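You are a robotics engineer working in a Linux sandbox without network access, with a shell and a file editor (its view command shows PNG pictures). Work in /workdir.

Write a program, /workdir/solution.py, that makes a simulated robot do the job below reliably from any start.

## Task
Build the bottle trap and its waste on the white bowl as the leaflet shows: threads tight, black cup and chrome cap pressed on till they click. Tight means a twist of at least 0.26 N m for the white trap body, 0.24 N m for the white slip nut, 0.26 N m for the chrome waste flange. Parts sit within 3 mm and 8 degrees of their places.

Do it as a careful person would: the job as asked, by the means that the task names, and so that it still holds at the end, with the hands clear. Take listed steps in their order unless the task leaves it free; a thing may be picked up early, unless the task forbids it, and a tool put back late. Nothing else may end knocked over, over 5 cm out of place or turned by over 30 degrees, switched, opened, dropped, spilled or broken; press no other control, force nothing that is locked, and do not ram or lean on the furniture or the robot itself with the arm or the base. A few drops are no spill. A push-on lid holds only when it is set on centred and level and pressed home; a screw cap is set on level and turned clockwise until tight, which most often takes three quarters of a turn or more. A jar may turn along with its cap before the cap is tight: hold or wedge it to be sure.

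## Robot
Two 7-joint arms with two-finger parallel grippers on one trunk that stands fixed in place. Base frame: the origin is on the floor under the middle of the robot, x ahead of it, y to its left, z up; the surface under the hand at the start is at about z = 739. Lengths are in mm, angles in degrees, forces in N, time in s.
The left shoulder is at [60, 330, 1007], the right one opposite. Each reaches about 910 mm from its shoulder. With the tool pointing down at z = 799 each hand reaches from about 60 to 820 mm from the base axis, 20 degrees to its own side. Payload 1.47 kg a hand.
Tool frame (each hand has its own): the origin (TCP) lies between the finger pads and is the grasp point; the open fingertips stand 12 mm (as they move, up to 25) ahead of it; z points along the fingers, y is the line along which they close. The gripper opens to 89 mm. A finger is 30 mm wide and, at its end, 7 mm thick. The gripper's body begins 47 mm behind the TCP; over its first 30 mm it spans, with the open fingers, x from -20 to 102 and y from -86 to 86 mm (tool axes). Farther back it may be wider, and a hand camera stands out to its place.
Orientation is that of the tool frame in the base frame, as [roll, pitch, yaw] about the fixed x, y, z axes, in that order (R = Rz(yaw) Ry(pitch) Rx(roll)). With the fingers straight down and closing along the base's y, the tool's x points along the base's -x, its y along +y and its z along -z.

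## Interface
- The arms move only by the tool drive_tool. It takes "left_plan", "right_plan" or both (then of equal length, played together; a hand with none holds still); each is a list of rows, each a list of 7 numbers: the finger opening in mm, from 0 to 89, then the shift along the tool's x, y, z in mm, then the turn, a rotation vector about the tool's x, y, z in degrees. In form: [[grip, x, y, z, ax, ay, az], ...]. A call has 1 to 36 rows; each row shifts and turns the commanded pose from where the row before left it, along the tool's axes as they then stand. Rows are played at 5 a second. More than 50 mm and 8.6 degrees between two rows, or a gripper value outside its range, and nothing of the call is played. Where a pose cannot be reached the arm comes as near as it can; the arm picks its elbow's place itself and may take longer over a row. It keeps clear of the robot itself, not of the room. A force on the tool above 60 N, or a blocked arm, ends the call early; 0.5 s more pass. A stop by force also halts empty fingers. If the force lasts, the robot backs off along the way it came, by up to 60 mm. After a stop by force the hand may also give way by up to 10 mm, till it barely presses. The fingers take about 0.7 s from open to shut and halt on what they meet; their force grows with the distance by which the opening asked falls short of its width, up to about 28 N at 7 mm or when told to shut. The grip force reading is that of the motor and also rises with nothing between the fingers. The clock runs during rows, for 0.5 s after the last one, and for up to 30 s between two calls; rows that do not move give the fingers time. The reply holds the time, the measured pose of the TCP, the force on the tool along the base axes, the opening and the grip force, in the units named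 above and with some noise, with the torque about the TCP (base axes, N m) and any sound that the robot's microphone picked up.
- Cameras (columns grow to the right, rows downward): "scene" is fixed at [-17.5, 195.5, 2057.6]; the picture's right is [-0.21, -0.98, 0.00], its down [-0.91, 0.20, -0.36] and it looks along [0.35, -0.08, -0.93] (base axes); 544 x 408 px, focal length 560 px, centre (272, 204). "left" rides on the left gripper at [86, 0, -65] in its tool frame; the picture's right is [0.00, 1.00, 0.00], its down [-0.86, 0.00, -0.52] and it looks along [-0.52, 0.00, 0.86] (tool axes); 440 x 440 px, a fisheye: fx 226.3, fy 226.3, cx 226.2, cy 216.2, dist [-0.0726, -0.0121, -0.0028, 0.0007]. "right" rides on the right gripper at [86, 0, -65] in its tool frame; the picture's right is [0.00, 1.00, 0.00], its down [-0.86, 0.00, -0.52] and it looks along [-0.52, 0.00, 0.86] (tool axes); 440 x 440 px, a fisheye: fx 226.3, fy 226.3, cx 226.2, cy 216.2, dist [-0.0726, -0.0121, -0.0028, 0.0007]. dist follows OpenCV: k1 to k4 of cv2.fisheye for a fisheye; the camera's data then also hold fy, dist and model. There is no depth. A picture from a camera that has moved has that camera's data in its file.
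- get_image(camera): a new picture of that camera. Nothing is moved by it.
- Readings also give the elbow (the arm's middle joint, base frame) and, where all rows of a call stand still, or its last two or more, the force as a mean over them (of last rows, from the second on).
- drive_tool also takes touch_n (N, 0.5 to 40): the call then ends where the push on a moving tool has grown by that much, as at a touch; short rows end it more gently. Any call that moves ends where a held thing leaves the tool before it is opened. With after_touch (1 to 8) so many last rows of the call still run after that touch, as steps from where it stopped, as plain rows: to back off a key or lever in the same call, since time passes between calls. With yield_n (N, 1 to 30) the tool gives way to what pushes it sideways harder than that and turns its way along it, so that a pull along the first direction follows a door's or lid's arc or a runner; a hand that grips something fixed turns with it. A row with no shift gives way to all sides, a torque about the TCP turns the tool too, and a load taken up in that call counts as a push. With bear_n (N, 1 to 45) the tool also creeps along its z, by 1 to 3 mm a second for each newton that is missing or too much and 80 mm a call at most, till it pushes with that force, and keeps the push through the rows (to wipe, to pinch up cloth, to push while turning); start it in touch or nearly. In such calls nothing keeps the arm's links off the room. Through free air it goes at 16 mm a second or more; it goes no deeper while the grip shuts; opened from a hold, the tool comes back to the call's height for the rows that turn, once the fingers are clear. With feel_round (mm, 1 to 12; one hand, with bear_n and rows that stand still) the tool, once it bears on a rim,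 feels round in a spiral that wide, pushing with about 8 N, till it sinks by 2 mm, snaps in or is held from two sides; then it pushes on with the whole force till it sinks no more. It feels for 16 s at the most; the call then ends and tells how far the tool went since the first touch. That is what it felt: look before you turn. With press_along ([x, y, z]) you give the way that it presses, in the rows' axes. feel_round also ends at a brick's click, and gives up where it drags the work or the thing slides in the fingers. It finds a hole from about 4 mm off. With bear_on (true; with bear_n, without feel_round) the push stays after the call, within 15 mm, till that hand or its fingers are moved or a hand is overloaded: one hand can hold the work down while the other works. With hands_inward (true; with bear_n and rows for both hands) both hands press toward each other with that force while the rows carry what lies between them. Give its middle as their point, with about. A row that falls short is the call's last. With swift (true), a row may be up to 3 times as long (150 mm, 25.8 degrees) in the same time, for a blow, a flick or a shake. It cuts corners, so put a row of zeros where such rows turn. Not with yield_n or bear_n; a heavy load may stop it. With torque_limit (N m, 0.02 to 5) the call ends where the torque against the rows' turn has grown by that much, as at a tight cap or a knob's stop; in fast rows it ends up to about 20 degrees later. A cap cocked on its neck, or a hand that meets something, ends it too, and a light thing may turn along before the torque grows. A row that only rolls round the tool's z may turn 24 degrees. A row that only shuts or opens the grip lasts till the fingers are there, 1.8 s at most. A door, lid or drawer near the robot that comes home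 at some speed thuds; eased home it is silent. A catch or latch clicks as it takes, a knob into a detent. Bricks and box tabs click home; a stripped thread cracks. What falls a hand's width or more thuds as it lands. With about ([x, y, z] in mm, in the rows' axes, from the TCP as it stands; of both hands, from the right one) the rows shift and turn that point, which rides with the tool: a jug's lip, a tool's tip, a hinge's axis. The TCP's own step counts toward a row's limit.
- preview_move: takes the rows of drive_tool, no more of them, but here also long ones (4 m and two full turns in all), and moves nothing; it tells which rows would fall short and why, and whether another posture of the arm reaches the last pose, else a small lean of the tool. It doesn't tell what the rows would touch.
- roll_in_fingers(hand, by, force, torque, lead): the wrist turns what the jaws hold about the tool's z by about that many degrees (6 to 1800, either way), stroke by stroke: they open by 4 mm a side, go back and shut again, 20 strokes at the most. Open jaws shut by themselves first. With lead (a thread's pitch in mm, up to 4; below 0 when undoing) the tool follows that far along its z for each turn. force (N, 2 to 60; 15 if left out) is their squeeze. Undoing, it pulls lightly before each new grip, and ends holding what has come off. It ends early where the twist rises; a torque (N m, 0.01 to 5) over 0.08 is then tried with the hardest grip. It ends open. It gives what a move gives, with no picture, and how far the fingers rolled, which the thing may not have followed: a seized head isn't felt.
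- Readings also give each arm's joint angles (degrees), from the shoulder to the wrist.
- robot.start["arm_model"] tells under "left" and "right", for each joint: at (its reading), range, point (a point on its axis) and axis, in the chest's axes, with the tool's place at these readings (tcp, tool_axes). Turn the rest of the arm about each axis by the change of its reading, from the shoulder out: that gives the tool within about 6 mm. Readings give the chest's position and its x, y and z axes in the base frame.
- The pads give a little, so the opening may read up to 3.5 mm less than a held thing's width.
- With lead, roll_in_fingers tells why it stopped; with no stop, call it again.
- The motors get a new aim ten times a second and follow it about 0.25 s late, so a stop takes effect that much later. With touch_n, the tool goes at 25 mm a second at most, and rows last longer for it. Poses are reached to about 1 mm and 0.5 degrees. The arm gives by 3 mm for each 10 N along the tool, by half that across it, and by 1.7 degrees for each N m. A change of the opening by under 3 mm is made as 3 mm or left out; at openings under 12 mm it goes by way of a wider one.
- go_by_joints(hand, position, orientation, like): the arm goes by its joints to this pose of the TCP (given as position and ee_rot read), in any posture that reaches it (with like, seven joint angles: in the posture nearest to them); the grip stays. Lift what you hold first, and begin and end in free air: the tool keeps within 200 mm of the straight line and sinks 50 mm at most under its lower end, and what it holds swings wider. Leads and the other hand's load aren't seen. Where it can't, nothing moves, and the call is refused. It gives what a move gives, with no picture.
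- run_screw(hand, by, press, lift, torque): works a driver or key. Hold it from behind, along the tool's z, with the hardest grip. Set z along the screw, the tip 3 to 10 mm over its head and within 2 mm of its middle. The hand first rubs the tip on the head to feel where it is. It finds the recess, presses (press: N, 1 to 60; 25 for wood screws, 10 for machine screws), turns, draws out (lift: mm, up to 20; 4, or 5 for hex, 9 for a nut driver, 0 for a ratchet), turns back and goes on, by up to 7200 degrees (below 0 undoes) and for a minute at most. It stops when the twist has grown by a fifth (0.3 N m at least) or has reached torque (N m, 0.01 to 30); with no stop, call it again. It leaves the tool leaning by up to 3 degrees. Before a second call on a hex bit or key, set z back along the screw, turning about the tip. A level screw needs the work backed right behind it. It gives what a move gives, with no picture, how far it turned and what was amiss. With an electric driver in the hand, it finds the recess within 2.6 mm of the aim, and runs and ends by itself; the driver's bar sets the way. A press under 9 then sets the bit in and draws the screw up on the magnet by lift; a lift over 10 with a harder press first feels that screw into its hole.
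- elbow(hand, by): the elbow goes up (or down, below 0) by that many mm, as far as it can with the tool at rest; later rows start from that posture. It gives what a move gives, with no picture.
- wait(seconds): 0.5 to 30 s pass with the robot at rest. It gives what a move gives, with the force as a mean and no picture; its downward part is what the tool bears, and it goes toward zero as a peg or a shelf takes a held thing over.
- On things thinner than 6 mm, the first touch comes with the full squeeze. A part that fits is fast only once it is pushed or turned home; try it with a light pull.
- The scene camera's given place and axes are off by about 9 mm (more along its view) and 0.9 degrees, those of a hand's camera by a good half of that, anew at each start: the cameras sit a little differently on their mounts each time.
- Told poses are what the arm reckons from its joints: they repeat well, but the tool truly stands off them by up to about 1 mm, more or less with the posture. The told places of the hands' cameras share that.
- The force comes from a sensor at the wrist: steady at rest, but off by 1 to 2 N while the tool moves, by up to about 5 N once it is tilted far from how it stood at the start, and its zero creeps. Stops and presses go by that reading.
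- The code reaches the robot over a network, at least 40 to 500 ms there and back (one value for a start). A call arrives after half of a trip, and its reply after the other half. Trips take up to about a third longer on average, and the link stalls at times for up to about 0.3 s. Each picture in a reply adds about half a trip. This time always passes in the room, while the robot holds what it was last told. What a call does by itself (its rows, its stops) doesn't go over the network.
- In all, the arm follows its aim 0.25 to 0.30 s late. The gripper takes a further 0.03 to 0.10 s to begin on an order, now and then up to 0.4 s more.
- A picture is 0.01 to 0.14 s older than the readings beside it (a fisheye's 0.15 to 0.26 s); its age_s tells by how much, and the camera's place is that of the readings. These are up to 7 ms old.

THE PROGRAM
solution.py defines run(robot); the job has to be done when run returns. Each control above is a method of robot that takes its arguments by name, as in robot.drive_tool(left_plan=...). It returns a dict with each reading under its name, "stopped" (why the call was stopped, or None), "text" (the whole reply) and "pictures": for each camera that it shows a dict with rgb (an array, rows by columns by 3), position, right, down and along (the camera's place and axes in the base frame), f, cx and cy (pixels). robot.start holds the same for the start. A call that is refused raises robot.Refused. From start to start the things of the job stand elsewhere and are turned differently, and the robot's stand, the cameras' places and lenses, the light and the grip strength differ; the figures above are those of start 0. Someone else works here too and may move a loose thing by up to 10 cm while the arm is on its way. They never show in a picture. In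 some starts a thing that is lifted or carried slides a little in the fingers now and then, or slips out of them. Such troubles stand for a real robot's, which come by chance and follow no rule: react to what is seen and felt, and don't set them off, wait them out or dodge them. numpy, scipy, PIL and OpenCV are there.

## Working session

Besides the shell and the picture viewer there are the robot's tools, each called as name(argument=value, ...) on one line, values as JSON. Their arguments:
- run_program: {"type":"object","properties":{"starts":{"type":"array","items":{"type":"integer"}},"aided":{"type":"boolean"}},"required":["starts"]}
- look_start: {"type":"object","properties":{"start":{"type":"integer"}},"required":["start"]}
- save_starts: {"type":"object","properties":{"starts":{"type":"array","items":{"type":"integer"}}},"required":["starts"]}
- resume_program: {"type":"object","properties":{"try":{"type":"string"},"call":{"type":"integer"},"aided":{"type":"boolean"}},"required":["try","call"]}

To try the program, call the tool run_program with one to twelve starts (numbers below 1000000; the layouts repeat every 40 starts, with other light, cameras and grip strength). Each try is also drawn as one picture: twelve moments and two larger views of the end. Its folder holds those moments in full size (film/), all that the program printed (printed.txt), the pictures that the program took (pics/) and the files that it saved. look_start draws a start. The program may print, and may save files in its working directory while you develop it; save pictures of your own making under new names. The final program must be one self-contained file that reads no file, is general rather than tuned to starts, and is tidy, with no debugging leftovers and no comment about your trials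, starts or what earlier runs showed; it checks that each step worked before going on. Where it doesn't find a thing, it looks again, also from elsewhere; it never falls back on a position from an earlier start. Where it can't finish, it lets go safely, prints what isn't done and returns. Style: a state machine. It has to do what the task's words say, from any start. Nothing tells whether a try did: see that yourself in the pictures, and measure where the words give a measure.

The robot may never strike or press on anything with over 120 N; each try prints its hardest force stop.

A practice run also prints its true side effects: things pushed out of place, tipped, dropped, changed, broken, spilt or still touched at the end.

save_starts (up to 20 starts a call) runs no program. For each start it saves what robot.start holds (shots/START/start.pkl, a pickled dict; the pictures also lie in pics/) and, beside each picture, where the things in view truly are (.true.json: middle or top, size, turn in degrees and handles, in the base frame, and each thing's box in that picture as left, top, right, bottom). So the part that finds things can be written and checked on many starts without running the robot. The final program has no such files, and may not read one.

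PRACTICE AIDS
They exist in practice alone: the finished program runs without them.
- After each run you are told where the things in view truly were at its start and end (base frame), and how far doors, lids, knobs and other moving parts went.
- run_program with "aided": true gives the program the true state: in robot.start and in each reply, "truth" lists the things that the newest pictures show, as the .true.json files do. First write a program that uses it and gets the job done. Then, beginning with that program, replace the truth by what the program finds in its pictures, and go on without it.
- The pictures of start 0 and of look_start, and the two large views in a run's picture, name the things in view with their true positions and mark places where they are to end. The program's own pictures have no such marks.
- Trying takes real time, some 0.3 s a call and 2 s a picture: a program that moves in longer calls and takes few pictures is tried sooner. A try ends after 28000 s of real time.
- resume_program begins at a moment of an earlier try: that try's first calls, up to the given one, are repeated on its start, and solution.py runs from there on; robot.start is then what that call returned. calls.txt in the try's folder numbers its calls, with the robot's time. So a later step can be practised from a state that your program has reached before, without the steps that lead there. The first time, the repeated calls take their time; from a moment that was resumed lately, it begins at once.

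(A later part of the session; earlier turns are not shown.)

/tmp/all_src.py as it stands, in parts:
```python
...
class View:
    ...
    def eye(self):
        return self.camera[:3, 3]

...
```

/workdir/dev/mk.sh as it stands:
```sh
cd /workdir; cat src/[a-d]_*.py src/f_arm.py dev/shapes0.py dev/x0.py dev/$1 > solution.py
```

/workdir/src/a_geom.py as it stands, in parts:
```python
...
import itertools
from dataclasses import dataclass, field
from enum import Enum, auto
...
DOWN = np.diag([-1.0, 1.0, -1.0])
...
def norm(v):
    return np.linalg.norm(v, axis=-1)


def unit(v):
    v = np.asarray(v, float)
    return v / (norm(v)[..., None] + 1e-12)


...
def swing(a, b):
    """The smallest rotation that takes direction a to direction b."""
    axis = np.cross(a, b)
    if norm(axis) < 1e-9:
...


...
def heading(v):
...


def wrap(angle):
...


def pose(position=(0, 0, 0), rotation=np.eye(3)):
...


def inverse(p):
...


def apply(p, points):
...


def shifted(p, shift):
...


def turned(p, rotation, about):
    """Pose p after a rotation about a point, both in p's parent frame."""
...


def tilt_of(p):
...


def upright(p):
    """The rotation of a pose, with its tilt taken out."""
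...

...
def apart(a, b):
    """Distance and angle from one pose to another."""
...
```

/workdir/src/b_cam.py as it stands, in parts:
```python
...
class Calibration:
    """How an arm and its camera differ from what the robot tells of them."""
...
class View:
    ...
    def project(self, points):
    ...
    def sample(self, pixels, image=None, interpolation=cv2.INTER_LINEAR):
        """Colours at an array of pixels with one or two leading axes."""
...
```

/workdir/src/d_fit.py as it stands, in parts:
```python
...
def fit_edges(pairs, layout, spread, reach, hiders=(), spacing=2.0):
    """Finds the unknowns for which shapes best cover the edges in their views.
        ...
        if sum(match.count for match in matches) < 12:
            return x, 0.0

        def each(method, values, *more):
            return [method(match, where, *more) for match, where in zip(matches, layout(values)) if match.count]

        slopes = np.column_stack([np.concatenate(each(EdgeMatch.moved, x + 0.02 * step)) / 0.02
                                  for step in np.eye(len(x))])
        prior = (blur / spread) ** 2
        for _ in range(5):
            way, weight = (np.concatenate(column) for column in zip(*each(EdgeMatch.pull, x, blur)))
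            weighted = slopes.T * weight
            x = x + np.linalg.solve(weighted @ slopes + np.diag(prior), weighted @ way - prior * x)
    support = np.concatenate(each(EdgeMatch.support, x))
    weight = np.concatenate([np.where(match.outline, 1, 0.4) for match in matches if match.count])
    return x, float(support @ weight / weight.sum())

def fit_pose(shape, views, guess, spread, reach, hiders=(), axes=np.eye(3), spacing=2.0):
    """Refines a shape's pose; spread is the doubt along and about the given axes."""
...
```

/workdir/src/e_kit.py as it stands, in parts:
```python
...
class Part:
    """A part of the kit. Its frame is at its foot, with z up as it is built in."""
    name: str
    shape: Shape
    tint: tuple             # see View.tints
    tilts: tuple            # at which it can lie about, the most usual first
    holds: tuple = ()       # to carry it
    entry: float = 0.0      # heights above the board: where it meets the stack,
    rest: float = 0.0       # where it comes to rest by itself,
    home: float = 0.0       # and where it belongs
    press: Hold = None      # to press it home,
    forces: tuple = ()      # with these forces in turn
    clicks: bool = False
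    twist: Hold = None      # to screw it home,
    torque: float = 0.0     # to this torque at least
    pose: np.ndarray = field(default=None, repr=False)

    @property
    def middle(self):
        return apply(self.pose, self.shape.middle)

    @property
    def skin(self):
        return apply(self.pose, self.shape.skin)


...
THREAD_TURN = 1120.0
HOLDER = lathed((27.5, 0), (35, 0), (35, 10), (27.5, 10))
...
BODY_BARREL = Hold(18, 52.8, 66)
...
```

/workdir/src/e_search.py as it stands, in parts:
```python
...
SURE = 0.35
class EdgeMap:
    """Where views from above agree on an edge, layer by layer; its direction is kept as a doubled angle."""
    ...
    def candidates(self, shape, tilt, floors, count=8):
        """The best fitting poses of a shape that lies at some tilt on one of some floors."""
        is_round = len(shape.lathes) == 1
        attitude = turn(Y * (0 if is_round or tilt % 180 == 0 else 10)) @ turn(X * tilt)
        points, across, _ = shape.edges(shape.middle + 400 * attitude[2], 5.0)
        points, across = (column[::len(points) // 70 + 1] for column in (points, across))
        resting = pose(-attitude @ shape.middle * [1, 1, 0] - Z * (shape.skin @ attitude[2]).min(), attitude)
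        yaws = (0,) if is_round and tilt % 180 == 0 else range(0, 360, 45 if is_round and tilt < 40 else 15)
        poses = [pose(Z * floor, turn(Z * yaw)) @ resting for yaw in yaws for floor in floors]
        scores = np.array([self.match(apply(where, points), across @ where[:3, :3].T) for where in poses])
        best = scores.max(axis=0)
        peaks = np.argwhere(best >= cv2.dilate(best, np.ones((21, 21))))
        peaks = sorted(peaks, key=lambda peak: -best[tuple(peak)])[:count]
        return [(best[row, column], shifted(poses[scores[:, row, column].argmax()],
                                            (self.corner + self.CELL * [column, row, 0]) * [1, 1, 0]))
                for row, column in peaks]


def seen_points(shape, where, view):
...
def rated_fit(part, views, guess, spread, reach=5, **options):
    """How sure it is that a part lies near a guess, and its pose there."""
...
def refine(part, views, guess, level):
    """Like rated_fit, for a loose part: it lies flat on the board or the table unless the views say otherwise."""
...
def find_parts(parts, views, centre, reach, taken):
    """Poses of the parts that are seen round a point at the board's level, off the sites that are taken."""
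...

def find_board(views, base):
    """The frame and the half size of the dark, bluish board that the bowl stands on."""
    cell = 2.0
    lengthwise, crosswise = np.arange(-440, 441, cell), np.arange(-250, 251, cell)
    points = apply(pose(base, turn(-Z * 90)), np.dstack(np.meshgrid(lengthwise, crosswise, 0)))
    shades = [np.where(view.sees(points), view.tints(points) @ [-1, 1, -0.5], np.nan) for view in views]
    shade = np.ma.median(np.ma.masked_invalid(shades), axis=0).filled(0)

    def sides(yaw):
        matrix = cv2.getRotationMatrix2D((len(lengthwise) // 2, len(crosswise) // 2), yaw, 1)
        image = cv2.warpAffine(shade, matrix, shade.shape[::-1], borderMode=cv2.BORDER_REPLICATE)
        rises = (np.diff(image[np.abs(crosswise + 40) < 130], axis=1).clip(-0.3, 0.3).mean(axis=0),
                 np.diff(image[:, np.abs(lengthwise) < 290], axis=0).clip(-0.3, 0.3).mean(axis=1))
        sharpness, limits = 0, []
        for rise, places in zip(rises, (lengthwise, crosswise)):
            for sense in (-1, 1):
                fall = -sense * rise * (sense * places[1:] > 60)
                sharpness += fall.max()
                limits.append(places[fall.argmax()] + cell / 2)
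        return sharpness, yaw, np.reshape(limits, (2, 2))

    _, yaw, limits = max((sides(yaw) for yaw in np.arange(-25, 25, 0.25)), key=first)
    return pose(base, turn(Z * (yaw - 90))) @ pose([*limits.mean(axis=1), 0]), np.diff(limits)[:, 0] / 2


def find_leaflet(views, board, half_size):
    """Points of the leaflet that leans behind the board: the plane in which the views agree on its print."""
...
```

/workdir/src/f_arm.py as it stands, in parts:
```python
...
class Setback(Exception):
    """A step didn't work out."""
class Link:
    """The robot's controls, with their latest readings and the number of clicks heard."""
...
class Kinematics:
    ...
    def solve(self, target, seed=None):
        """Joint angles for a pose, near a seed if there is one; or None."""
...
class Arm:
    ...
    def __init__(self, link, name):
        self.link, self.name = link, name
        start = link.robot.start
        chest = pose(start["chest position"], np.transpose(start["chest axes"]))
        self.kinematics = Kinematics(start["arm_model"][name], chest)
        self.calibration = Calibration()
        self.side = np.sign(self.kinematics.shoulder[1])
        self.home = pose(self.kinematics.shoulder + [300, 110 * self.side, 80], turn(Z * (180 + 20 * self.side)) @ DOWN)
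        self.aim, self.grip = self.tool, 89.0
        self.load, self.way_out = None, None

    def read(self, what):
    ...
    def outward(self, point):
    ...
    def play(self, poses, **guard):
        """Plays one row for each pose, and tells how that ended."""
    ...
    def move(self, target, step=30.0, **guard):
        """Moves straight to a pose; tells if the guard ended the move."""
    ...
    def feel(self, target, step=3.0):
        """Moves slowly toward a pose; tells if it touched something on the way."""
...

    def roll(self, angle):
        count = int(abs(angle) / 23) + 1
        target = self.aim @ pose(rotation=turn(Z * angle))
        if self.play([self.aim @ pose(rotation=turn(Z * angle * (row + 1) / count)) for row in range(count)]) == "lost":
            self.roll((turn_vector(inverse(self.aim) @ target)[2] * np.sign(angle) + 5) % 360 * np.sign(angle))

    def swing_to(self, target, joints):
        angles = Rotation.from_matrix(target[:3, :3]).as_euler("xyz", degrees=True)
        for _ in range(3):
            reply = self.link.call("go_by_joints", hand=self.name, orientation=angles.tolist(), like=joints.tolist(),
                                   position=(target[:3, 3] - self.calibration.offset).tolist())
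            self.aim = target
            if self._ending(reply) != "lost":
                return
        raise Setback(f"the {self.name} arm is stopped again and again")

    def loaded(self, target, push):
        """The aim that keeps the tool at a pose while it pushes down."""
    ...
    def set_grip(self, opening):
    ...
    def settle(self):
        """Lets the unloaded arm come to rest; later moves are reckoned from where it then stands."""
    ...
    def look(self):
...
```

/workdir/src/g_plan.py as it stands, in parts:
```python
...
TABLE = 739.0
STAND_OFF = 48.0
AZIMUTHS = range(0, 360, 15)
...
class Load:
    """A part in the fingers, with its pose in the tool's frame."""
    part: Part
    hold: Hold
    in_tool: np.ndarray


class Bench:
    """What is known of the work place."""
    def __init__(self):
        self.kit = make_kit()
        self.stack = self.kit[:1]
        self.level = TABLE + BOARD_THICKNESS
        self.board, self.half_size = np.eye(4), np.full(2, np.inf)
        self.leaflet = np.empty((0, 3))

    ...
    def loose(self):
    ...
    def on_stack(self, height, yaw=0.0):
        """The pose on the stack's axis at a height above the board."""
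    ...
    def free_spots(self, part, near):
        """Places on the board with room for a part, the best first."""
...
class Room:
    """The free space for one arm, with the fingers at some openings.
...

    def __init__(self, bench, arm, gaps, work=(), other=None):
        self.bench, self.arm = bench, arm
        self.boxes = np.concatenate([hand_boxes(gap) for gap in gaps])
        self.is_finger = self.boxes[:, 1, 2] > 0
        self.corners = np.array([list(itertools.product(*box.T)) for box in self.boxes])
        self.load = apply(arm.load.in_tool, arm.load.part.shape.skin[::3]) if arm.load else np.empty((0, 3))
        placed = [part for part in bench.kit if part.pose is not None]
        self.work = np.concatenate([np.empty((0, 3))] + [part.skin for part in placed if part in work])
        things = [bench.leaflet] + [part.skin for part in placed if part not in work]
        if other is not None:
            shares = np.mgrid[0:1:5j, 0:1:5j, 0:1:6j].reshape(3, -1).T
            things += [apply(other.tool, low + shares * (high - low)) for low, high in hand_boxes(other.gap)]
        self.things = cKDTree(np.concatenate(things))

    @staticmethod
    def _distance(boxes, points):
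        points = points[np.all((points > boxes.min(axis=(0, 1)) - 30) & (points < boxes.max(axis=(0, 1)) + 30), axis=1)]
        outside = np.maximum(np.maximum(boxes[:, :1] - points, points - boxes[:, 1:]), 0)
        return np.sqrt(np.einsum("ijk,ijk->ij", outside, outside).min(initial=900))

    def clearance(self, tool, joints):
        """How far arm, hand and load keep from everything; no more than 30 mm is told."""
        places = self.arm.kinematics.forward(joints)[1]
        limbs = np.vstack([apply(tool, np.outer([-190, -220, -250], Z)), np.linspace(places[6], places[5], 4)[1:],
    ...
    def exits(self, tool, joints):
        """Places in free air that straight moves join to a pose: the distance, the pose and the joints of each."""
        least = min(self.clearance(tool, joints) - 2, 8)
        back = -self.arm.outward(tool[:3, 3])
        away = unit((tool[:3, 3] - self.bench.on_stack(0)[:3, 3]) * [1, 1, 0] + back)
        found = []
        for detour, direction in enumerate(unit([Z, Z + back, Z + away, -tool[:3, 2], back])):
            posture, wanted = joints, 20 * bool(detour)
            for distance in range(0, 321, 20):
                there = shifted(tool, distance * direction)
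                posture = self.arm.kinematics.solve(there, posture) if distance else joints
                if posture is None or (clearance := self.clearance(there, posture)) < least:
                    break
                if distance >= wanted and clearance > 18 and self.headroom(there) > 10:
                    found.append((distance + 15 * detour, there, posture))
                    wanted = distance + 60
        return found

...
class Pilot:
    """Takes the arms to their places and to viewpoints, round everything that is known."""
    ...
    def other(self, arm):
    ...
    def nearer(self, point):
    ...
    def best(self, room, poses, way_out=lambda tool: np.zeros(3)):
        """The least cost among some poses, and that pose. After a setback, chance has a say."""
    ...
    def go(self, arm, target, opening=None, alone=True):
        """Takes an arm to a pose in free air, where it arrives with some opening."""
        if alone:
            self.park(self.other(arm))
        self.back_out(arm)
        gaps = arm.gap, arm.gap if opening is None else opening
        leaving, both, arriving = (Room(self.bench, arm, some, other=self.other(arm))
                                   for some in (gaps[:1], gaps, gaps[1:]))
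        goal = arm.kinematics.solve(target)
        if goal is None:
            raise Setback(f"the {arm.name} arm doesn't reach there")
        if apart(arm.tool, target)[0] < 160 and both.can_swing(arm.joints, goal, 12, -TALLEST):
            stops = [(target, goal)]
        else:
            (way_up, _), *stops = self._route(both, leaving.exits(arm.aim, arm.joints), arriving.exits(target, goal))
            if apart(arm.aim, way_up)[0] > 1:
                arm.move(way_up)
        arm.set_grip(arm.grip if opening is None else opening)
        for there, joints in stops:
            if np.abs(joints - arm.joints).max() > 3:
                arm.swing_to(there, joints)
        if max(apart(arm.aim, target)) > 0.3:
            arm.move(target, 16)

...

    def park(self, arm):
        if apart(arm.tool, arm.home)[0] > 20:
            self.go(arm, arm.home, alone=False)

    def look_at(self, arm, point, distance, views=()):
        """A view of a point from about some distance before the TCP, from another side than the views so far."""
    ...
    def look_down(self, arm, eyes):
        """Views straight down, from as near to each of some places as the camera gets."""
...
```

```bash
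cd /workdir && grep -h "^STOP" runs/*/printed.txt | sort | uniq -c | head -5; python3 - <<'E'
s=open('src/d_fit.py').read()
s=s.replace("prior = (blur / spread) ** 2","prior = (max(blur, 3) / spread) ** 2")
open('src/d_fit.py','w').write(s)

s=open('src/c_shape.py').read()
s=s.rstrip('\n')+'''

    def resting(self, attitude):
        """Its pose in an attitude, with its middle over the origin and its lowest point level with that."""
        return pose(-attitude @ self.middle * [1, 1, 0] - Z * (self.skin @ attitude[2]).min(), attitude)


'''
open('src/c_shape.py','w').write(s)

s=open('src/e_search.py').read()
s=s.replace("resting = pose(-attitude @ shape.middle * [1, 1, 0] - Z * (shape.skin @ attitude[2]).min(), attitude)","resting = shape.resting(attitude)")
s=s.replace("def find_board(",'''def find_bowl(bowl, views, centre, reach):
    """Where the bowl's foot seems to be in some views whose camera is not calibrated yet, or None."""
    edge_map = EdgeMap(views, centre - [*reach, 27], centre + [*reach, 84])
    guesses = edge_map.candidates(bowl.shape, 0, centre[2] + np.arange(-27, 28, 3))
    score, where = max((rated_fit(bowl, views, guess, (6, 6, 9, 0, 0, 0), hiders=[(HOLDER, guess)])
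                        for _, guess in guesses), key=first)
    return where[:3, 3] if score > SURE else None


def guess_mount(views, feet):
    """Shifts a camera on its mount so that the places where it sees the bowl agree; returns that place."""
    rows = np.vstack([np.hstack([np.eye(3), -view.told[:3, :3]]) for view in views] + [0.2 * np.eye(6)[3:]])
    x = np.linalg.lstsq(rows, np.concatenate([*feet, np.zeros(3)]), rcond=None)[0]
    views[0].calibration.mount = pose(x[3:])
    return x[:3]


def fit_mount(bowl, views, foot, height_doubt):
    """Calibrates a camera on the bowl; returns how sure that is, and the bowl's foot."""
    calibration = views[0].calibration

    def layout(x):
        return [inverse(view.camera @ pose(x[:3], turn(x[3:6]))) @ pose(foot + x[6:]) for view in views]

    x, score = fit_edges([(view, bowl.shape) for view in views], layout, [9, 9, 9, 1, 1, 1, 9, 9, height_doubt],
                         7, [(HOLDER, pose(foot))])
    calibration.mount = calibration.mount @ pose(x[:3], turn(x[3:6]))
    colours = np.concatenate([view.sample(view.project(points)) for view in views
                              if len(points := seen_points(bowl.shape, pose(foot + x[6:]), view))])
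    calibration.white = np.percentile(colours, 75, axis=0)
    return score, foot + x[6:]


def find_board(''')
open('src/e_search.py','w').write(s)

s=open('src/f_arm.py').read()
a=s.index("    def roll(self"); b=s.index("    def swing_to")
s=s[:a]+'''    def roll(self, angle):
        count = int(abs(angle) / 23) + 1
        self.play([self.aim @ pose(rotation=turn(Z * angle * (row + 1) / count)) for row in range(count)])

    def back_out(self):
        """Draws the arm back from its work, the way it came."""
        if self.retreat is not None:
            (place, direction), self.retreat = self.retreat, None
            distance = (place - self.aim[:3, 3]) @ direction
            if distance > 1:
                self.move(shifted(self.aim, distance * direction), 14)

'''+s[b:]
s=s.replace("self.load, self.way_out = None, None","self.load, self.retreat = None, None")
open('src/f_arm.py','w').write(s)

s=open('src/g_plan.py').read()
a=s.index("    @staticmethod\n    def back_out"); b=s.index("    def park")
s=s[:a]+'''    def approach(self, arm, tool, way_out, opening=None, alone=True):
        """Takes an arm to a stand-off from its work, to which it will also draw back."""
        self.go(arm, shifted(tool, way_out), opening, alone)
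        arm.retreat = tool[:3, 3] + way_out, unit(way_out)

'''+s[b:]
s=s.replace("self.back_out(arm)","arm.back_out()").replace("self.leaflet = np.empty((0, 3))","self.leaflet = np.zeros((1, 3))")
s=s.replace("""        away = unit((tool[:3, 3] - self.bench.on_stack(0)[:3, 3]) * [1, 1, 0] + back)
""","""        overhead = tool[:3, 3] + 80 * Z
        away = unit((overhead - self.things.data[self.things.query(overhead)[1]]) * [1, 1, 0])
""")
s=s.replace("work=(), other=None):","work=(), gone=(), other=None):").replace("placed = [part for part in bench.kit if part.pose is not None]","placed = [part for part in bench.kit if part.pose is not None and part not in gone]")
s=s.replace("    hold: Hold\n    in_tool","    hold: Hold\n    lean: float\n    in_tool")
open('src/g_plan.py','w').write(s)

s=open('src/e_kit.py').read()
s=s.replace("    pose: np.ndarray = field(default=None, repr=False)\n","    pose: np.ndarray = None  # where it is, if that is known\n    turned: float = 0.0     # how far it has been screwed on\n")
open('src/e_kit.py','w').write(s)
s=open('src/a_geom.py').read().replace("import dataclass, field","import dataclass"); open('src/a_geom.py','w').write(s)
E
cat > src/h_wrench.py <<'E'
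# ---------------------------------------------------------------- screwing

class Wrench:
    """An arm that turns a part about the stack's axis, stroke by stroke. Angles count clockwise."""

    def __init__(self, pilot, part):
        self.part, self.hold, self.axis = part, part.twist, pilot.bench.on_stack(0)
        self.arm = pilot.nearer(self.axis[:3, 3])
        self.room = Room(pilot.bench, self.arm, [self.hold.clear], [part, *pilot.bench.stack])
        self.way_out = pilot.bench.way_over(part, self.hold)
        self.lean, self.low, self.high = max(map(self._span, self.hold.leans), key=lambda span: span[2] - span[1])
        if self.high - self.low < 35:
            raise Setback(f"there is no room to turn the {part.name}")
        self.azimuth, self.push, self.zero = self.high, None, 0.0

    def _span(self, lean):
        """A lean, with the lowest and the highest azimuth between which the hand can turn at it."""
        middle = heading(-self.arm.outward(self.axis[:3, 3]))
        seat = shifted(self.axis, Z * self.part.home)

        def possible(azimuth):
            return self.room.cost(seat @ self.hold.tool(azimuth, lean), self.way_out) < 12

        ends = [[middle, *itertools.takewhile(possible, middle + sense * np.arange(0, 80 if lean else 145, 8))][-1]
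                for sense in (-1, 1)]
        return lean, *ends

    def place(self, ahead=0.0):
        """The tool's pose now, or some degrees further on."""
        height = np.interp(self.part.turned + ahead, [0, THREAD_TURN], [self.part.rest, self.part.home])
        return shifted(self.axis, Z * height) @ self.hold.tool(self.azimuth - ahead, self.lean)

    def twist(self):
        """The torque about the axis, in N m."""
        lever = (self.arm.tool[:3, 3] - self.axis[:3, 3]) / 1000
        return (self.arm.read("wrist_torque") + np.cross(lever, self.arm.read("contact_force")))[2] - self.zero

    def descend(self):
        """Lowers the open fingers round the part."""
        for _ in range(2):
            self.arm.feel(self.place(), 4)
            if apart(self.arm.tool, self.place())[0] < 3.5:
                return
        raise Setback(f"the fingers don't get round the {self.part.name}")

    def release(self):
        if self.push is not None:
            self._bear(0)
            self.arm.set_grip(self.hold.clear)
            self.push = None

    def go_round(self, azimuth):
        """Takes the open hand round the part to an azimuth."""
        self.release()
        angle = self.azimuth - azimuth
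        if abs(angle) > 0.5 and self.lean:
            self.arm.play([self.place(step) for step in self._steps(angle, 8)])
        elif abs(angle) > 0.5:
            self.arm.roll(angle)
        self.azimuth = azimuth

    @staticmethod
    def _steps(angle, rate):
        return np.linspace(0, angle, int(abs(angle) / rate + 1.999))[1:]

    def _bear(self, push):
        """Grips the part and bears down on it with some force."""
        if self.push is None:
            self.zero += self.twist()
            self.arm.set_grip(0)
            self.push = 0
            if abs(self.arm.gap - self.hold.width) > 4:
                raise Setback(f"the fingers have missed the {self.part.name}")
        if push != self.push:
            self.arm.move(self.arm.loaded(self.place(), push), 4)
            self.push = push

    def turn(self, angle, push=0, rate=8.0, **guard):
        """Turns the part while bearing down on it; tells if the guard ended that."""
        while abs(angle) > 1:
            start, end = (self.high, self.low)[::int(np.sign(angle))]
            if (self.azimuth - end) * np.sign(angle) < min(abs(angle), 30):
                self.go_round(start)
            self._bear(push)
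            stroke = min(angle, self.azimuth - end, key=abs)
            ending = self.arm.play([self.arm.loaded(self.place(step), push) for step in self._steps(stroke, rate)],
                                   **guard)
            if ending != "done":
                stroke = stroke / 2 + wrap(self.azimuth - heading(self.arm.tool[:3, 1]) + 90 - stroke / 2)
                self.push = 0
            angle, self.azimuth = angle - stroke, self.azimuth - stroke
            self.part.turned = max(self.part.turned + stroke, 0)
            self.part.pose = turned(self.part.pose, turn(-Z * stroke), self.axis[:3, 3])
            if ending == "felt":
                return True
        return False

    def run_on(self, push, beyond):
        """Screws the part on, slowly near the thread's end, till the twist rises or some way beyond that end."""
        if not self.turn(max(THREAD_TURN - 60 - self.part.turned, 0), push, torque_limit=0.13):
            self.turn(max(THREAD_TURN - self.part.turned, 0) + beyond, push, 2.5, torque_limit=0.1)

    def nip(self, push, steps):
        """Tightens in small steps till the twist is ample or the fingers slip; tells if the part is tight."""
        twists = []
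        for _ in range(steps):
            self.turn(2.0 if twists and twists[-1] > 0.12 else 4.0, push)
            twists.append(self.twist())
            if twists[-1] > self.part.torque + 0.15 or max(twists[:-8], default=0) > self.part.torque + 0.04:
                break
        return max(twists) > self.part.torque + 0.03


E
cat > src/i_build.py <<'E'
# ------------------------------------------------------- the state machine

HOVER = 16.0
MOST_SETBACKS = 8
PECKS = [radius * turn(Z * 360 * number / count)[:, 0]
         for radius, count in ((0, 2), (0.9, 5), (1.8, 9), (2.8, 12)) for number in range(count)]


class State(Enum):
    CALIBRATE = auto()
    SURVEY = auto()
    CHOOSE = auto()
    LOCATE = auto()
    GRASP = auto()
    SET_DOWN = auto()
    SET_ON = auto()
    PRESS = auto()
    SCREW = auto()
    CHECK = auto()
    INSPECT = auto()
    RECOVER = auto()
    FINISH = auto()


class Builder:
    """Each state has a method of its name, which returns the next state or raises a Setback."""

    def __init__(self, robot):
        self.link, self.bench = Link(robot), Bench()
        self.pilot = Pilot(self.link, self.bench)
        self.bowl, _, self.body, _, _, self.nut, self.cup, *_ = self.bench.kit
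        self.arm, self.part, self.views, self.destination = self.pilot.arms[0], None, [], []
        self.setbacks, self.surveys, self.is_on_stack = 0, 0, False

    def run(self):
        state = State.CALIBRATE
        while state is not None:
            try:
                state = getattr(self, state.name.lower())()
            except Setback as setback:
                print(f"{state.name}: {setback}")
                self.setbacks += 1
                self.pilot.variety = 0.5 * self.setbacks
                state = State.RECOVER if self.setbacks < MOST_SETBACKS else State.FINISH

    # Getting to know the work place

    def calibrate(self):
        """Finds the bowl, calibrates both arms on it, then finds the board and the leaflet."""
        self.bowl.pose = None
        for arm in self.pilot.arms:
            arm.calibration = Calibration()
            arm.swing_to(arm.home, arm.kinematics.solve(arm.home))
        views = [view for arm in self.pilot.arms for view in self.calibrate_arm(arm)]
        self.bench.board, self.bench.half_size = find_board(views, self.bowl.pose[:3, 3])
        self.bench.leaflet = find_leaflet(views, self.bench.board, self.bench.half_size)
        return State.SURVEY

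    def calibrate_arm(self, arm):
        """Looks at the bowl from all sides and touches its rim; returns two views of the whole table."""
        known, overviews, views, feet = self.bowl.pose, [], [], []
        for sideways in (300, 100):
            place = [430 + 40 * (self.setbacks % 3), (sideways - 50 * (self.setbacks % 2)) * arm.side, TABLE + 310]
            tool = pose(place, turn(Z * 180) @ DOWN @ turn(Y * 31))
            arm.swing_to(tool, arm.kinematics.solve(tool))
            arm.set_grip(0)
            overviews.append(arm.look())
        arm.calibration.white = np.percentile(overviews[-1].rgb, 85, axis=(0, 1))
        foot = self.spot_bowl(overviews, np.array([550, 0, self.bench.level]), (230, 230))
        for distance in (130, 80, 80, 80):
            self.bowl.pose, self.bench.level = pose(foot), foot[2]
            views.append(self.pilot.look_at(arm, foot + Z * self.bowl.shape.height, distance, views[-2:]))
            arm.calibration.mount = np.eye(4)
            feet.append(self.spot_bowl(views[-1:], foot, (35, 35)))
            foot = guess_mount(views, feet)
        _, foot = fit_mount(self.bowl, views + overviews, foot, 9)
        self.bowl.pose, self.bench.level = pose(foot), foot[2]
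        error = Z * self.press_home(self.bowl, [arm], 22)
        arm.calibration.mount = shifted(arm.calibration.mount, error @ views[0].told[:3, :3])
        score, foot = fit_mount(self.bowl, views + overviews, foot + error, 0)
        if score < 0.5:
            raise Setback(f"the {arm.name} camera's views of the bowl don't agree")
        self.bowl.pose = pose(foot) if known is None else known
        self.bench.level = self.bowl.pose[2, 3]
        arm.calibration.offset = self.bowl.pose[:3, 3] - foot
        arm.settle()
        self.pilot.park(arm)
        return overviews

    def spot_bowl(self, views, centre, reach):
        foot = find_bowl(self.bowl, views, centre, reach)
        if foot is None:
            raise Setback("the bowl isn't to be seen")
        return foot

    def survey(self):
        """Looks over the board for all loose parts; when that is repeated, also farther round it."""
        length, width = self.bench.half_size
        places = [(0.2, -0.5), (0.2, 0.5), (0.62, 0.5), (0.62, -0.5), (1.05, -0.5), (1.05, 0.5)]
        if self.surveys:
            places += [(1.5, 0.7), (1.5, -0.7), (0.9, -1.2), (0.3, -1.2), (0.9, 1.3), (1.4, 1.6), (1.9, 0)]
        views = []
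        for arm in (self.arm, self.pilot.other(self.arm)):
            eyes = [(-arm.side * x * length, y * width, 240 + 20 * (self.surveys % 3)) for x, y in places]
            views += self.pilot.look_down(arm, apply(self.bench.board, eyes))
        reach = np.array([width + 110, length + 150]) + 250 * bool(self.surveys)
        found = find_parts(self.bench.loose, views, self.bench.board[:3, 3], reach, [self.bowl.middle])
        for part, where in found.items():
            part.pose = where
        self.surveys += 1
        missing = [part for part in self.bench.loose if part.pose is None]
        if missing and (self.surveys == 1 or missing[0] is self.bench.loose[0]):
            raise Setback(f"the {missing[0].name} isn't to be seen")
        return State.CHOOSE

    def choose(self):
        """Takes the leaflet's next part, or first one that stands where the body's outlet will sweep."""
        if not self.bench.loose:
            return State.FINISH
        self.part, self.is_on_stack = self.bench.loose[0], False
        if self.part.pose is None:
            return State.SURVEY
        if self.part is self.body:
            self.part = next(filter(self.is_in_the_way, self.bench.loose[1:]), self.body)
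        return State.LOCATE

    def is_in_the_way(self, part):
        if part.pose is None:
            return False
        skin = part.skin - self.bowl.pose[:3, 3]
        return np.any((skin[:, 2] > 52) & (norm(skin[:, :2]) < 68))

    # Fetching a part

    def look_round(self, point, distance):
        views = [self.pilot.look_at(self.arm, point, distance)]
        return views + [self.pilot.look_at(self.arm, point, distance, views)]

    def locate(self):
        """Looks at the part from close by; if it has gone, searches round there."""
        part, level = self.part, self.bench.level
        self.arm = self.plan_grasp()[1]
        self.views = self.look_round(part.middle, 65 + part.shape.extent)
        score, where = refine(part, self.views, part.pose, level)
        if score > 0.6 and self.is_at(part, where, self.views[-1]):
            part.pose = where
            return State.GRASP
        taken = [other.middle for other in self.bench.kit if other is not part and other.pose is not None]
        for views in (self.views, self.views[-1:]):
            found = find_parts([part], views, np.array([*part.middle[:2], level]), (130, 130), taken)
            if found and self.is_at(part, found[part], self.views[-1]):
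                moved = apart(found[part], part.pose)[0] > 25 or len(views) == 1
                part.pose = found[part]
                if moved:
                    raise Setback(f"the {part.name} has moved")
                return State.GRASP
        part.pose = None
        raise Setback(f"the {part.name} has gone")

    @staticmethod
    def is_at(part, where, view):
        score, seen = rated_fit(part, [view], where, (1.5, 1.5, 0, 0, 0, 0), 3)
        return score > SURE and apart(seen, where)[0] < 3

    def destinations(self):
        """Where the part may go next, the best first: the state that takes it there, its poses and the way out."""
        part = self.part
        if part is self.bench.loose[0]:
            yield (State.SET_ON, [self.bench.on_stack(part.rest, yaw) for yaw in AZIMUTHS],
                   Z * max(part.entry + HOVER - part.rest, 35))
        spots = self.bench.free_spots(part, part.middle)
        for tilt in sorted(tilt for tilt in part.tilts if tilt == 0 or 40 < tilt < tilt_of(part.pose) - 40):
            yield State.SET_DOWN, self.resting_places(spots, tilt), Z * STAND_OFF

    def resting_places(self, spots, tilt):
        attitudes = [self.part.shape.resting(turn(Y * angle)) for angle in {tilt, -tilt}]
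        return [pose(spot, turn(Z * yaw)) @ attitude for spot in spots for yaw in AZIMUTHS[::2] for attitude in attitudes]

    def way_up(self):
        if self.is_on_stack:
            return Z * max(STAND_OFF, self.bench.level + self.part.entry + HOVER - self.part.pose[2, 3])
        return STAND_OFF * (self.part.pose[:3, 2] if tilt_of(self.part.pose) < 30 else Z)

    def plan_grasp(self):
        """A grasp that suits both where the part lies and where it goes: that destination, the arm and its load."""
        part, level_enough = self.part, 0.14 + 0.3 * self.part.pose[2, 2] ** 2
        work = [part, *self.bench.stack]
        for destination in self.destinations():
            state, places, way_out = destination
            least, plan = np.inf, None
            ways = [(hold, lean) for hold in part.holds for lean in hold.leans]
            for (rank, (hold, lean)), arm in itertools.product(enumerate(ways), self.pilot.arms):
                penalty = 0.3 * rank * part.pose[2, 2] ** 2 + 0.4 * (arm is not self.arm)
                tools = [tool for tool in (part.pose @ hold.tool(azimuth, lean) for azimuth in AZIMUTHS)
                         if penalty < least and tool[2, 2] < -0.3 and abs(tool[2, 1]) < level_enough]
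                gaps = hold.clear, hold.width
                cost, tool = self.pilot.best(Room(self.bench, arm, gaps, work if self.is_on_stack else [part]),
                                             tools, self.way_up())
                if penalty + cost < least:
                    room = Room(self.bench, arm, gaps, work if state is State.SET_ON else (), [part])
                    cost += penalty + self.pilot.best(room, places @ hold.tool(0, lean), way_out)[0]
                    if cost < least:
                        least, plan = cost, (destination, arm, Load(part, hold, lean, inverse(tool) @ part.pose))
            if plan:
                return plan
        raise Setback(f"there is no way to take the {part.name}")

    def grasp(self):
        """Makes sure that the part is still there, takes it and lifts it."""
        self.destination, arm, load = self.plan_grasp()
        self.arm, part, hold, way_up = arm, self.part, load.hold, self.way_up()
        self.pilot.approach(arm, part.pose @ inverse(load.in_tool), way_up, hold.clear)
        view = arm.look()
        if not self.is_on_stack:
            if not self.is_at(part, part.pose, view):
                raise Setback(f"the {part.name} has moved")
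            where = refine(part, [*self.views, view], part.pose, self.bench.level)[1]
            part.pose = pose(where[:3, 3], swing(part.pose[:3, 2], where[:3, 2]) @ part.pose[:3, :3])
        tool = part.pose @ inverse(load.in_tool)
        if arm.feel(tool, 5) and arm.feel(tool) and apart(arm.tool, tool)[0] > 3.5:
            raise Setback(f"the fingers met something on their way to the {part.name}")
        arm.set_grip(hold.grip)
        load.in_tool = inverse(arm.tool) @ part.pose
        load.in_tool[1, 3] -= apply(load.in_tool, Z * hold.height)[1]
        if not arm.has(hold):
            arm.set_grip(hold.clear)
            raise Setback(f"the fingers have missed the {part.name}")
        arm.load, self.is_on_stack, self.link.clicks = load, False, 0
        arm.back_out()
        self.see_load(arm.look())
        return self.destination[0]

    def see_load(self, view):
        """Measures how the part sits in the fingers."""
        arm, part, load = self.arm, self.part, self.arm.load
        guess, closing = arm.tool @ load.in_tool, arm.tool[:3, 1]
        across = unit(np.cross(closing, Z))
        axes = np.column_stack([across, closing, np.cross(across, closing)])
        score, where = rated_fit(part, [view], guess, (1, 0.3, 0.4, 0.3, 1.5, 0.3), 4, axes=axes)
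        for reach in (7, 14):
            slid_score, slid = rated_fit(part, [view], guess, (6, 0.5, 6, 1, 10, 1), reach, axes=axes)
            if slid_score > score + 0.08:
                score, where = slid_score, slid
        if score < 0.8 * SURE or not arm.has(load.hold):
            if load.hold.grip or not arm.has(load.hold):
                arm.load = None
            raise Setback(f"the {part.name} has slipped")
        load.in_tool = inverse(arm.tool) @ where

    def carry(self, lift=None):
        """Takes the load to above its destination; returns the tool's pose down there."""
        (state, places, way_out), arm, load = self.destination, self.arm, self.arm.load
        room = Room(self.bench, arm, (load.hold.clear, load.hold.width), self.bench.stack * (state is State.SET_ON))
        tool = self.pilot.choose(f"put down the {self.part.name}", room, places @ load.hold.tool(0, load.lean), way_out)
        self.pilot.approach(arm, tool, way_out if lift is None else Z * lift)
        arm.retreat = tool[:3, 3] + way_out, Z
        return tool

    def let_go(self):
        arm, load = self.arm, self.arm.load
        self.part.pose, arm.load = arm.tool @ load.in_tool, None
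        arm.set_grip(load.hold.clear)
        arm.back_out()

    def set_down(self):
        """Puts the part on a free spot of the board, to take it anew from there."""
        arm, load = self.arm, self.arm.load
        place = self.carry() @ inverse(load.hold.tool(0, load.lean))
        held = arm.aim @ load.in_tool
        tool = pose(place[:3, 3], swing(held[:3, 2], place[:3, 2]) @ held[:3, :3]) @ inverse(load.in_tool)
        arm.move(shifted(tool, Z * 22), 14)
        for _ in range(2):
            if not arm.feel(shifted(tool, -Z * 4)) or arm.tool[2, 3] < tool[2, 3] + 4:
                self.let_go()
                return State.CHOOSE
        raise Setback(f"something is under the {self.part.name}")

    # Building it in

    def set_on(self):
        """Lines the part up with the stack by sight, lowers it by touch and lets go."""
        arm, part, load, support = self.arm, self.part, self.arm.load, self.bench.highest
        self.carry(part.entry + HOVER - part.rest)
        for _ in range(3):
            view = arm.look()
            self.see_load(view)
            held = arm.tool @ load.in_tool
            score, seen = fit_pose(support.shape, [view], support.pose, (0.7, 0.7, 0.3, 0, 0, 0), 4,
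                                   [(part.shape, held), *self.hiders(support)])
            if score > SURE:
                support.pose[:2, 3] = seen[:2, 3]
            lined_up = pose(self.bench.on_stack(part.entry + HOVER)[:3, 3], upright(held))
            if max(apart(held, lined_up)) < 2.5:
                break
            arm.move(lined_up @ inverse(load.in_tool), 10)
        arm.move(shifted(lined_up, Z * (4 - HOVER)) @ inverse(load.in_tool), 6)
        self.lower()
        if part.press and part.home < part.rest:
            arm.bear(14)
            arm.bear(0)
        self.is_on_stack, part.turned = True, 0.0
        self.let_go()
        return State.PRESS if part.press else State.SCREW

    def lower(self):
        """Lowers the load to its rest; where it catches, pecks round that place."""
        arm, part = self.arm, self.part
        centre, lowest, misses = arm.aim, np.inf, 0
        floor = self.bench.level + arm.aim[2, 3] - (arm.aim @ arm.load.in_tool)[2, 3]
        while misses < len(PECKS):
            x, y, _ = centre[:3, 3] + PECKS[misses]
            if misses > 1:
                arm.play([shifted(arm.aim, Z * 2), pose([x, y, arm.aim[2, 3] + 2], centre[:3, :3])])
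            arm.feel(pose([x, y, floor + part.rest - 3], centre[:3, :3]))
            height = arm.tool[2, 3] - floor
            if height < part.rest + (1.3 if misses < 6 else 3.0):
                return
            if height < lowest - 2.5:
                centre, lowest, misses = pose([x, y, 0], centre[:3, :3]), height, 0
            misses += 1
        raise Setback(f"the {part.name} doesn't go on")

    def hiders(self, part):
        return [(other.shape, other.pose) for other in self.bench.stack if other is not part]

    def press(self):
        """Presses the part home with the fingertips."""
        part = self.part
        height = self.press_home(part, self.pilot.arms, 4)
        if not -2 < height - part.home < (1.0 if part.clicks and not self.link.clicks else 2.0):
            raise Setback(f"the {part.name} stands {height - part.home:.1f} mm off its place")
        return State.CHECK

    def press_home(self, part, arms, beyond):
        """Presses on a part, harder and harder till it is home; returns its height above the board."""
        hold, way_out = part.press, self.bench.way_over(part, part.press)
        tools = [self.bench.on_stack(part.home) @ hold.tool(azimuth, lean) for lean in hold.leans for azimuth in AZIMUTHS]
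        plans = []
        for arm, rank in itertools.product(arms, range(len(hold.leans))):
            penalty = rank + (arm is not self.arm)
            if penalty < min(plans, key=first, default=[np.inf])[0]:
                room = Room(self.bench, arm, [hold.clear], [part, *self.bench.stack])
                cost, tool = self.pilot.best(room, tools[rank * len(AZIMUTHS):][:len(AZIMUTHS)], way_out)
                plans.append((cost + penalty, arm, tool))
        cost, arm, tool = min(plans, key=first)
        if cost == np.inf:
            raise Setback(f"there is no way to press on the {part.name}")
        self.arm = arm
        self.pilot.approach(arm, tool, way_out, hold.clear)
        arm.settle()
        arm.move(pose([*tool[:2, 3], arm.aim[2, 3] - 5], tool[:3, :3]))
        for force in part.forces:
            for _ in range(6):
                if arm.read("contact_force")[2] < 4 and not arm.feel(shifted(tool, -Z * beyond)):
                    raise Setback(f"the fingers didn't meet the {part.name}")
                if arm.bear(force, tool) > 0.6 * force:
                    break
            excess = arm.tool[2, 3] + PAD_GIVE * arm.read("contact_force")[2] - tool[2, 3]
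            if force > part.forces[0] and excess < 0.8 and (self.link.clicks or not part.clicks):
                break
        arm.bear(0, tool)
        arm.back_out()
        return part.home + excess

    def screw(self):
        """Screws the part tight, with the bowl pressed to the board or the other hand holding against."""
        wrench = Wrench(self.pilot, self.part)
        self.arm, helper = wrench.arm, self.pilot.other(wrench.arm)
        self.pilot.approach(wrench.arm, wrench.place(), wrench.way_out, wrench.hold.clear)
        try:
            if self.part is self.body:
                self.screw_body(wrench, helper)
            else:
                self.screw_held(wrench, helper)
        finally:
            wrench.release()
            self.stop_holding(helper)
        return State.CHECK

    def screw_body(self, wrench, helper):
        """The thread starts where the outlet will end as in the leaflet. The barrel takes the final twist."""
        wrench.descend()
        if not self.body.turned:
            wrench.turn(-(-self.outlet_past(heading(self.bench.board[:3, 0]) + THREAD_TURN) % 360), 26)
        wrench.run_on(22, 15)
        wrench.hold = BODY_BARREL
        wrench.push = None
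        wrench.hold = self.body.twist
        return helper

    def outlet_past(self, direction):
        """How far the outlet has to turn clockwise to point in a direction."""
        return (heading(self.body.pose[:3, 0]) - direction) % 360
E
```

```text
      4 STOP stopped in row 10 (right hand): the force on the tool changed by as much as was asked; the commanded pose now lies on the row's line, as far along as the tool got
      1 STOP stopped in row 11 (right hand): the force on the tool changed by as much as was asked; the commanded pose now lies on the row's line, as far along as the tool got
      1 STOP stopped in row 12 (right hand): the force on the tool changed by as much as was asked; the commanded pose now lies on the row's line, as far along as the tool got
      1 STOP stopped in row 13 (right hand): the force on the tool changed by as much as was asked; the commanded pose now lies on the row's line, as far along as the tool got
      1 STOP stopped in row 8 (right hand): the force on the tool changed by as much as was asked; the commanded pose now lies on the row's line, as far along as the tool got
```

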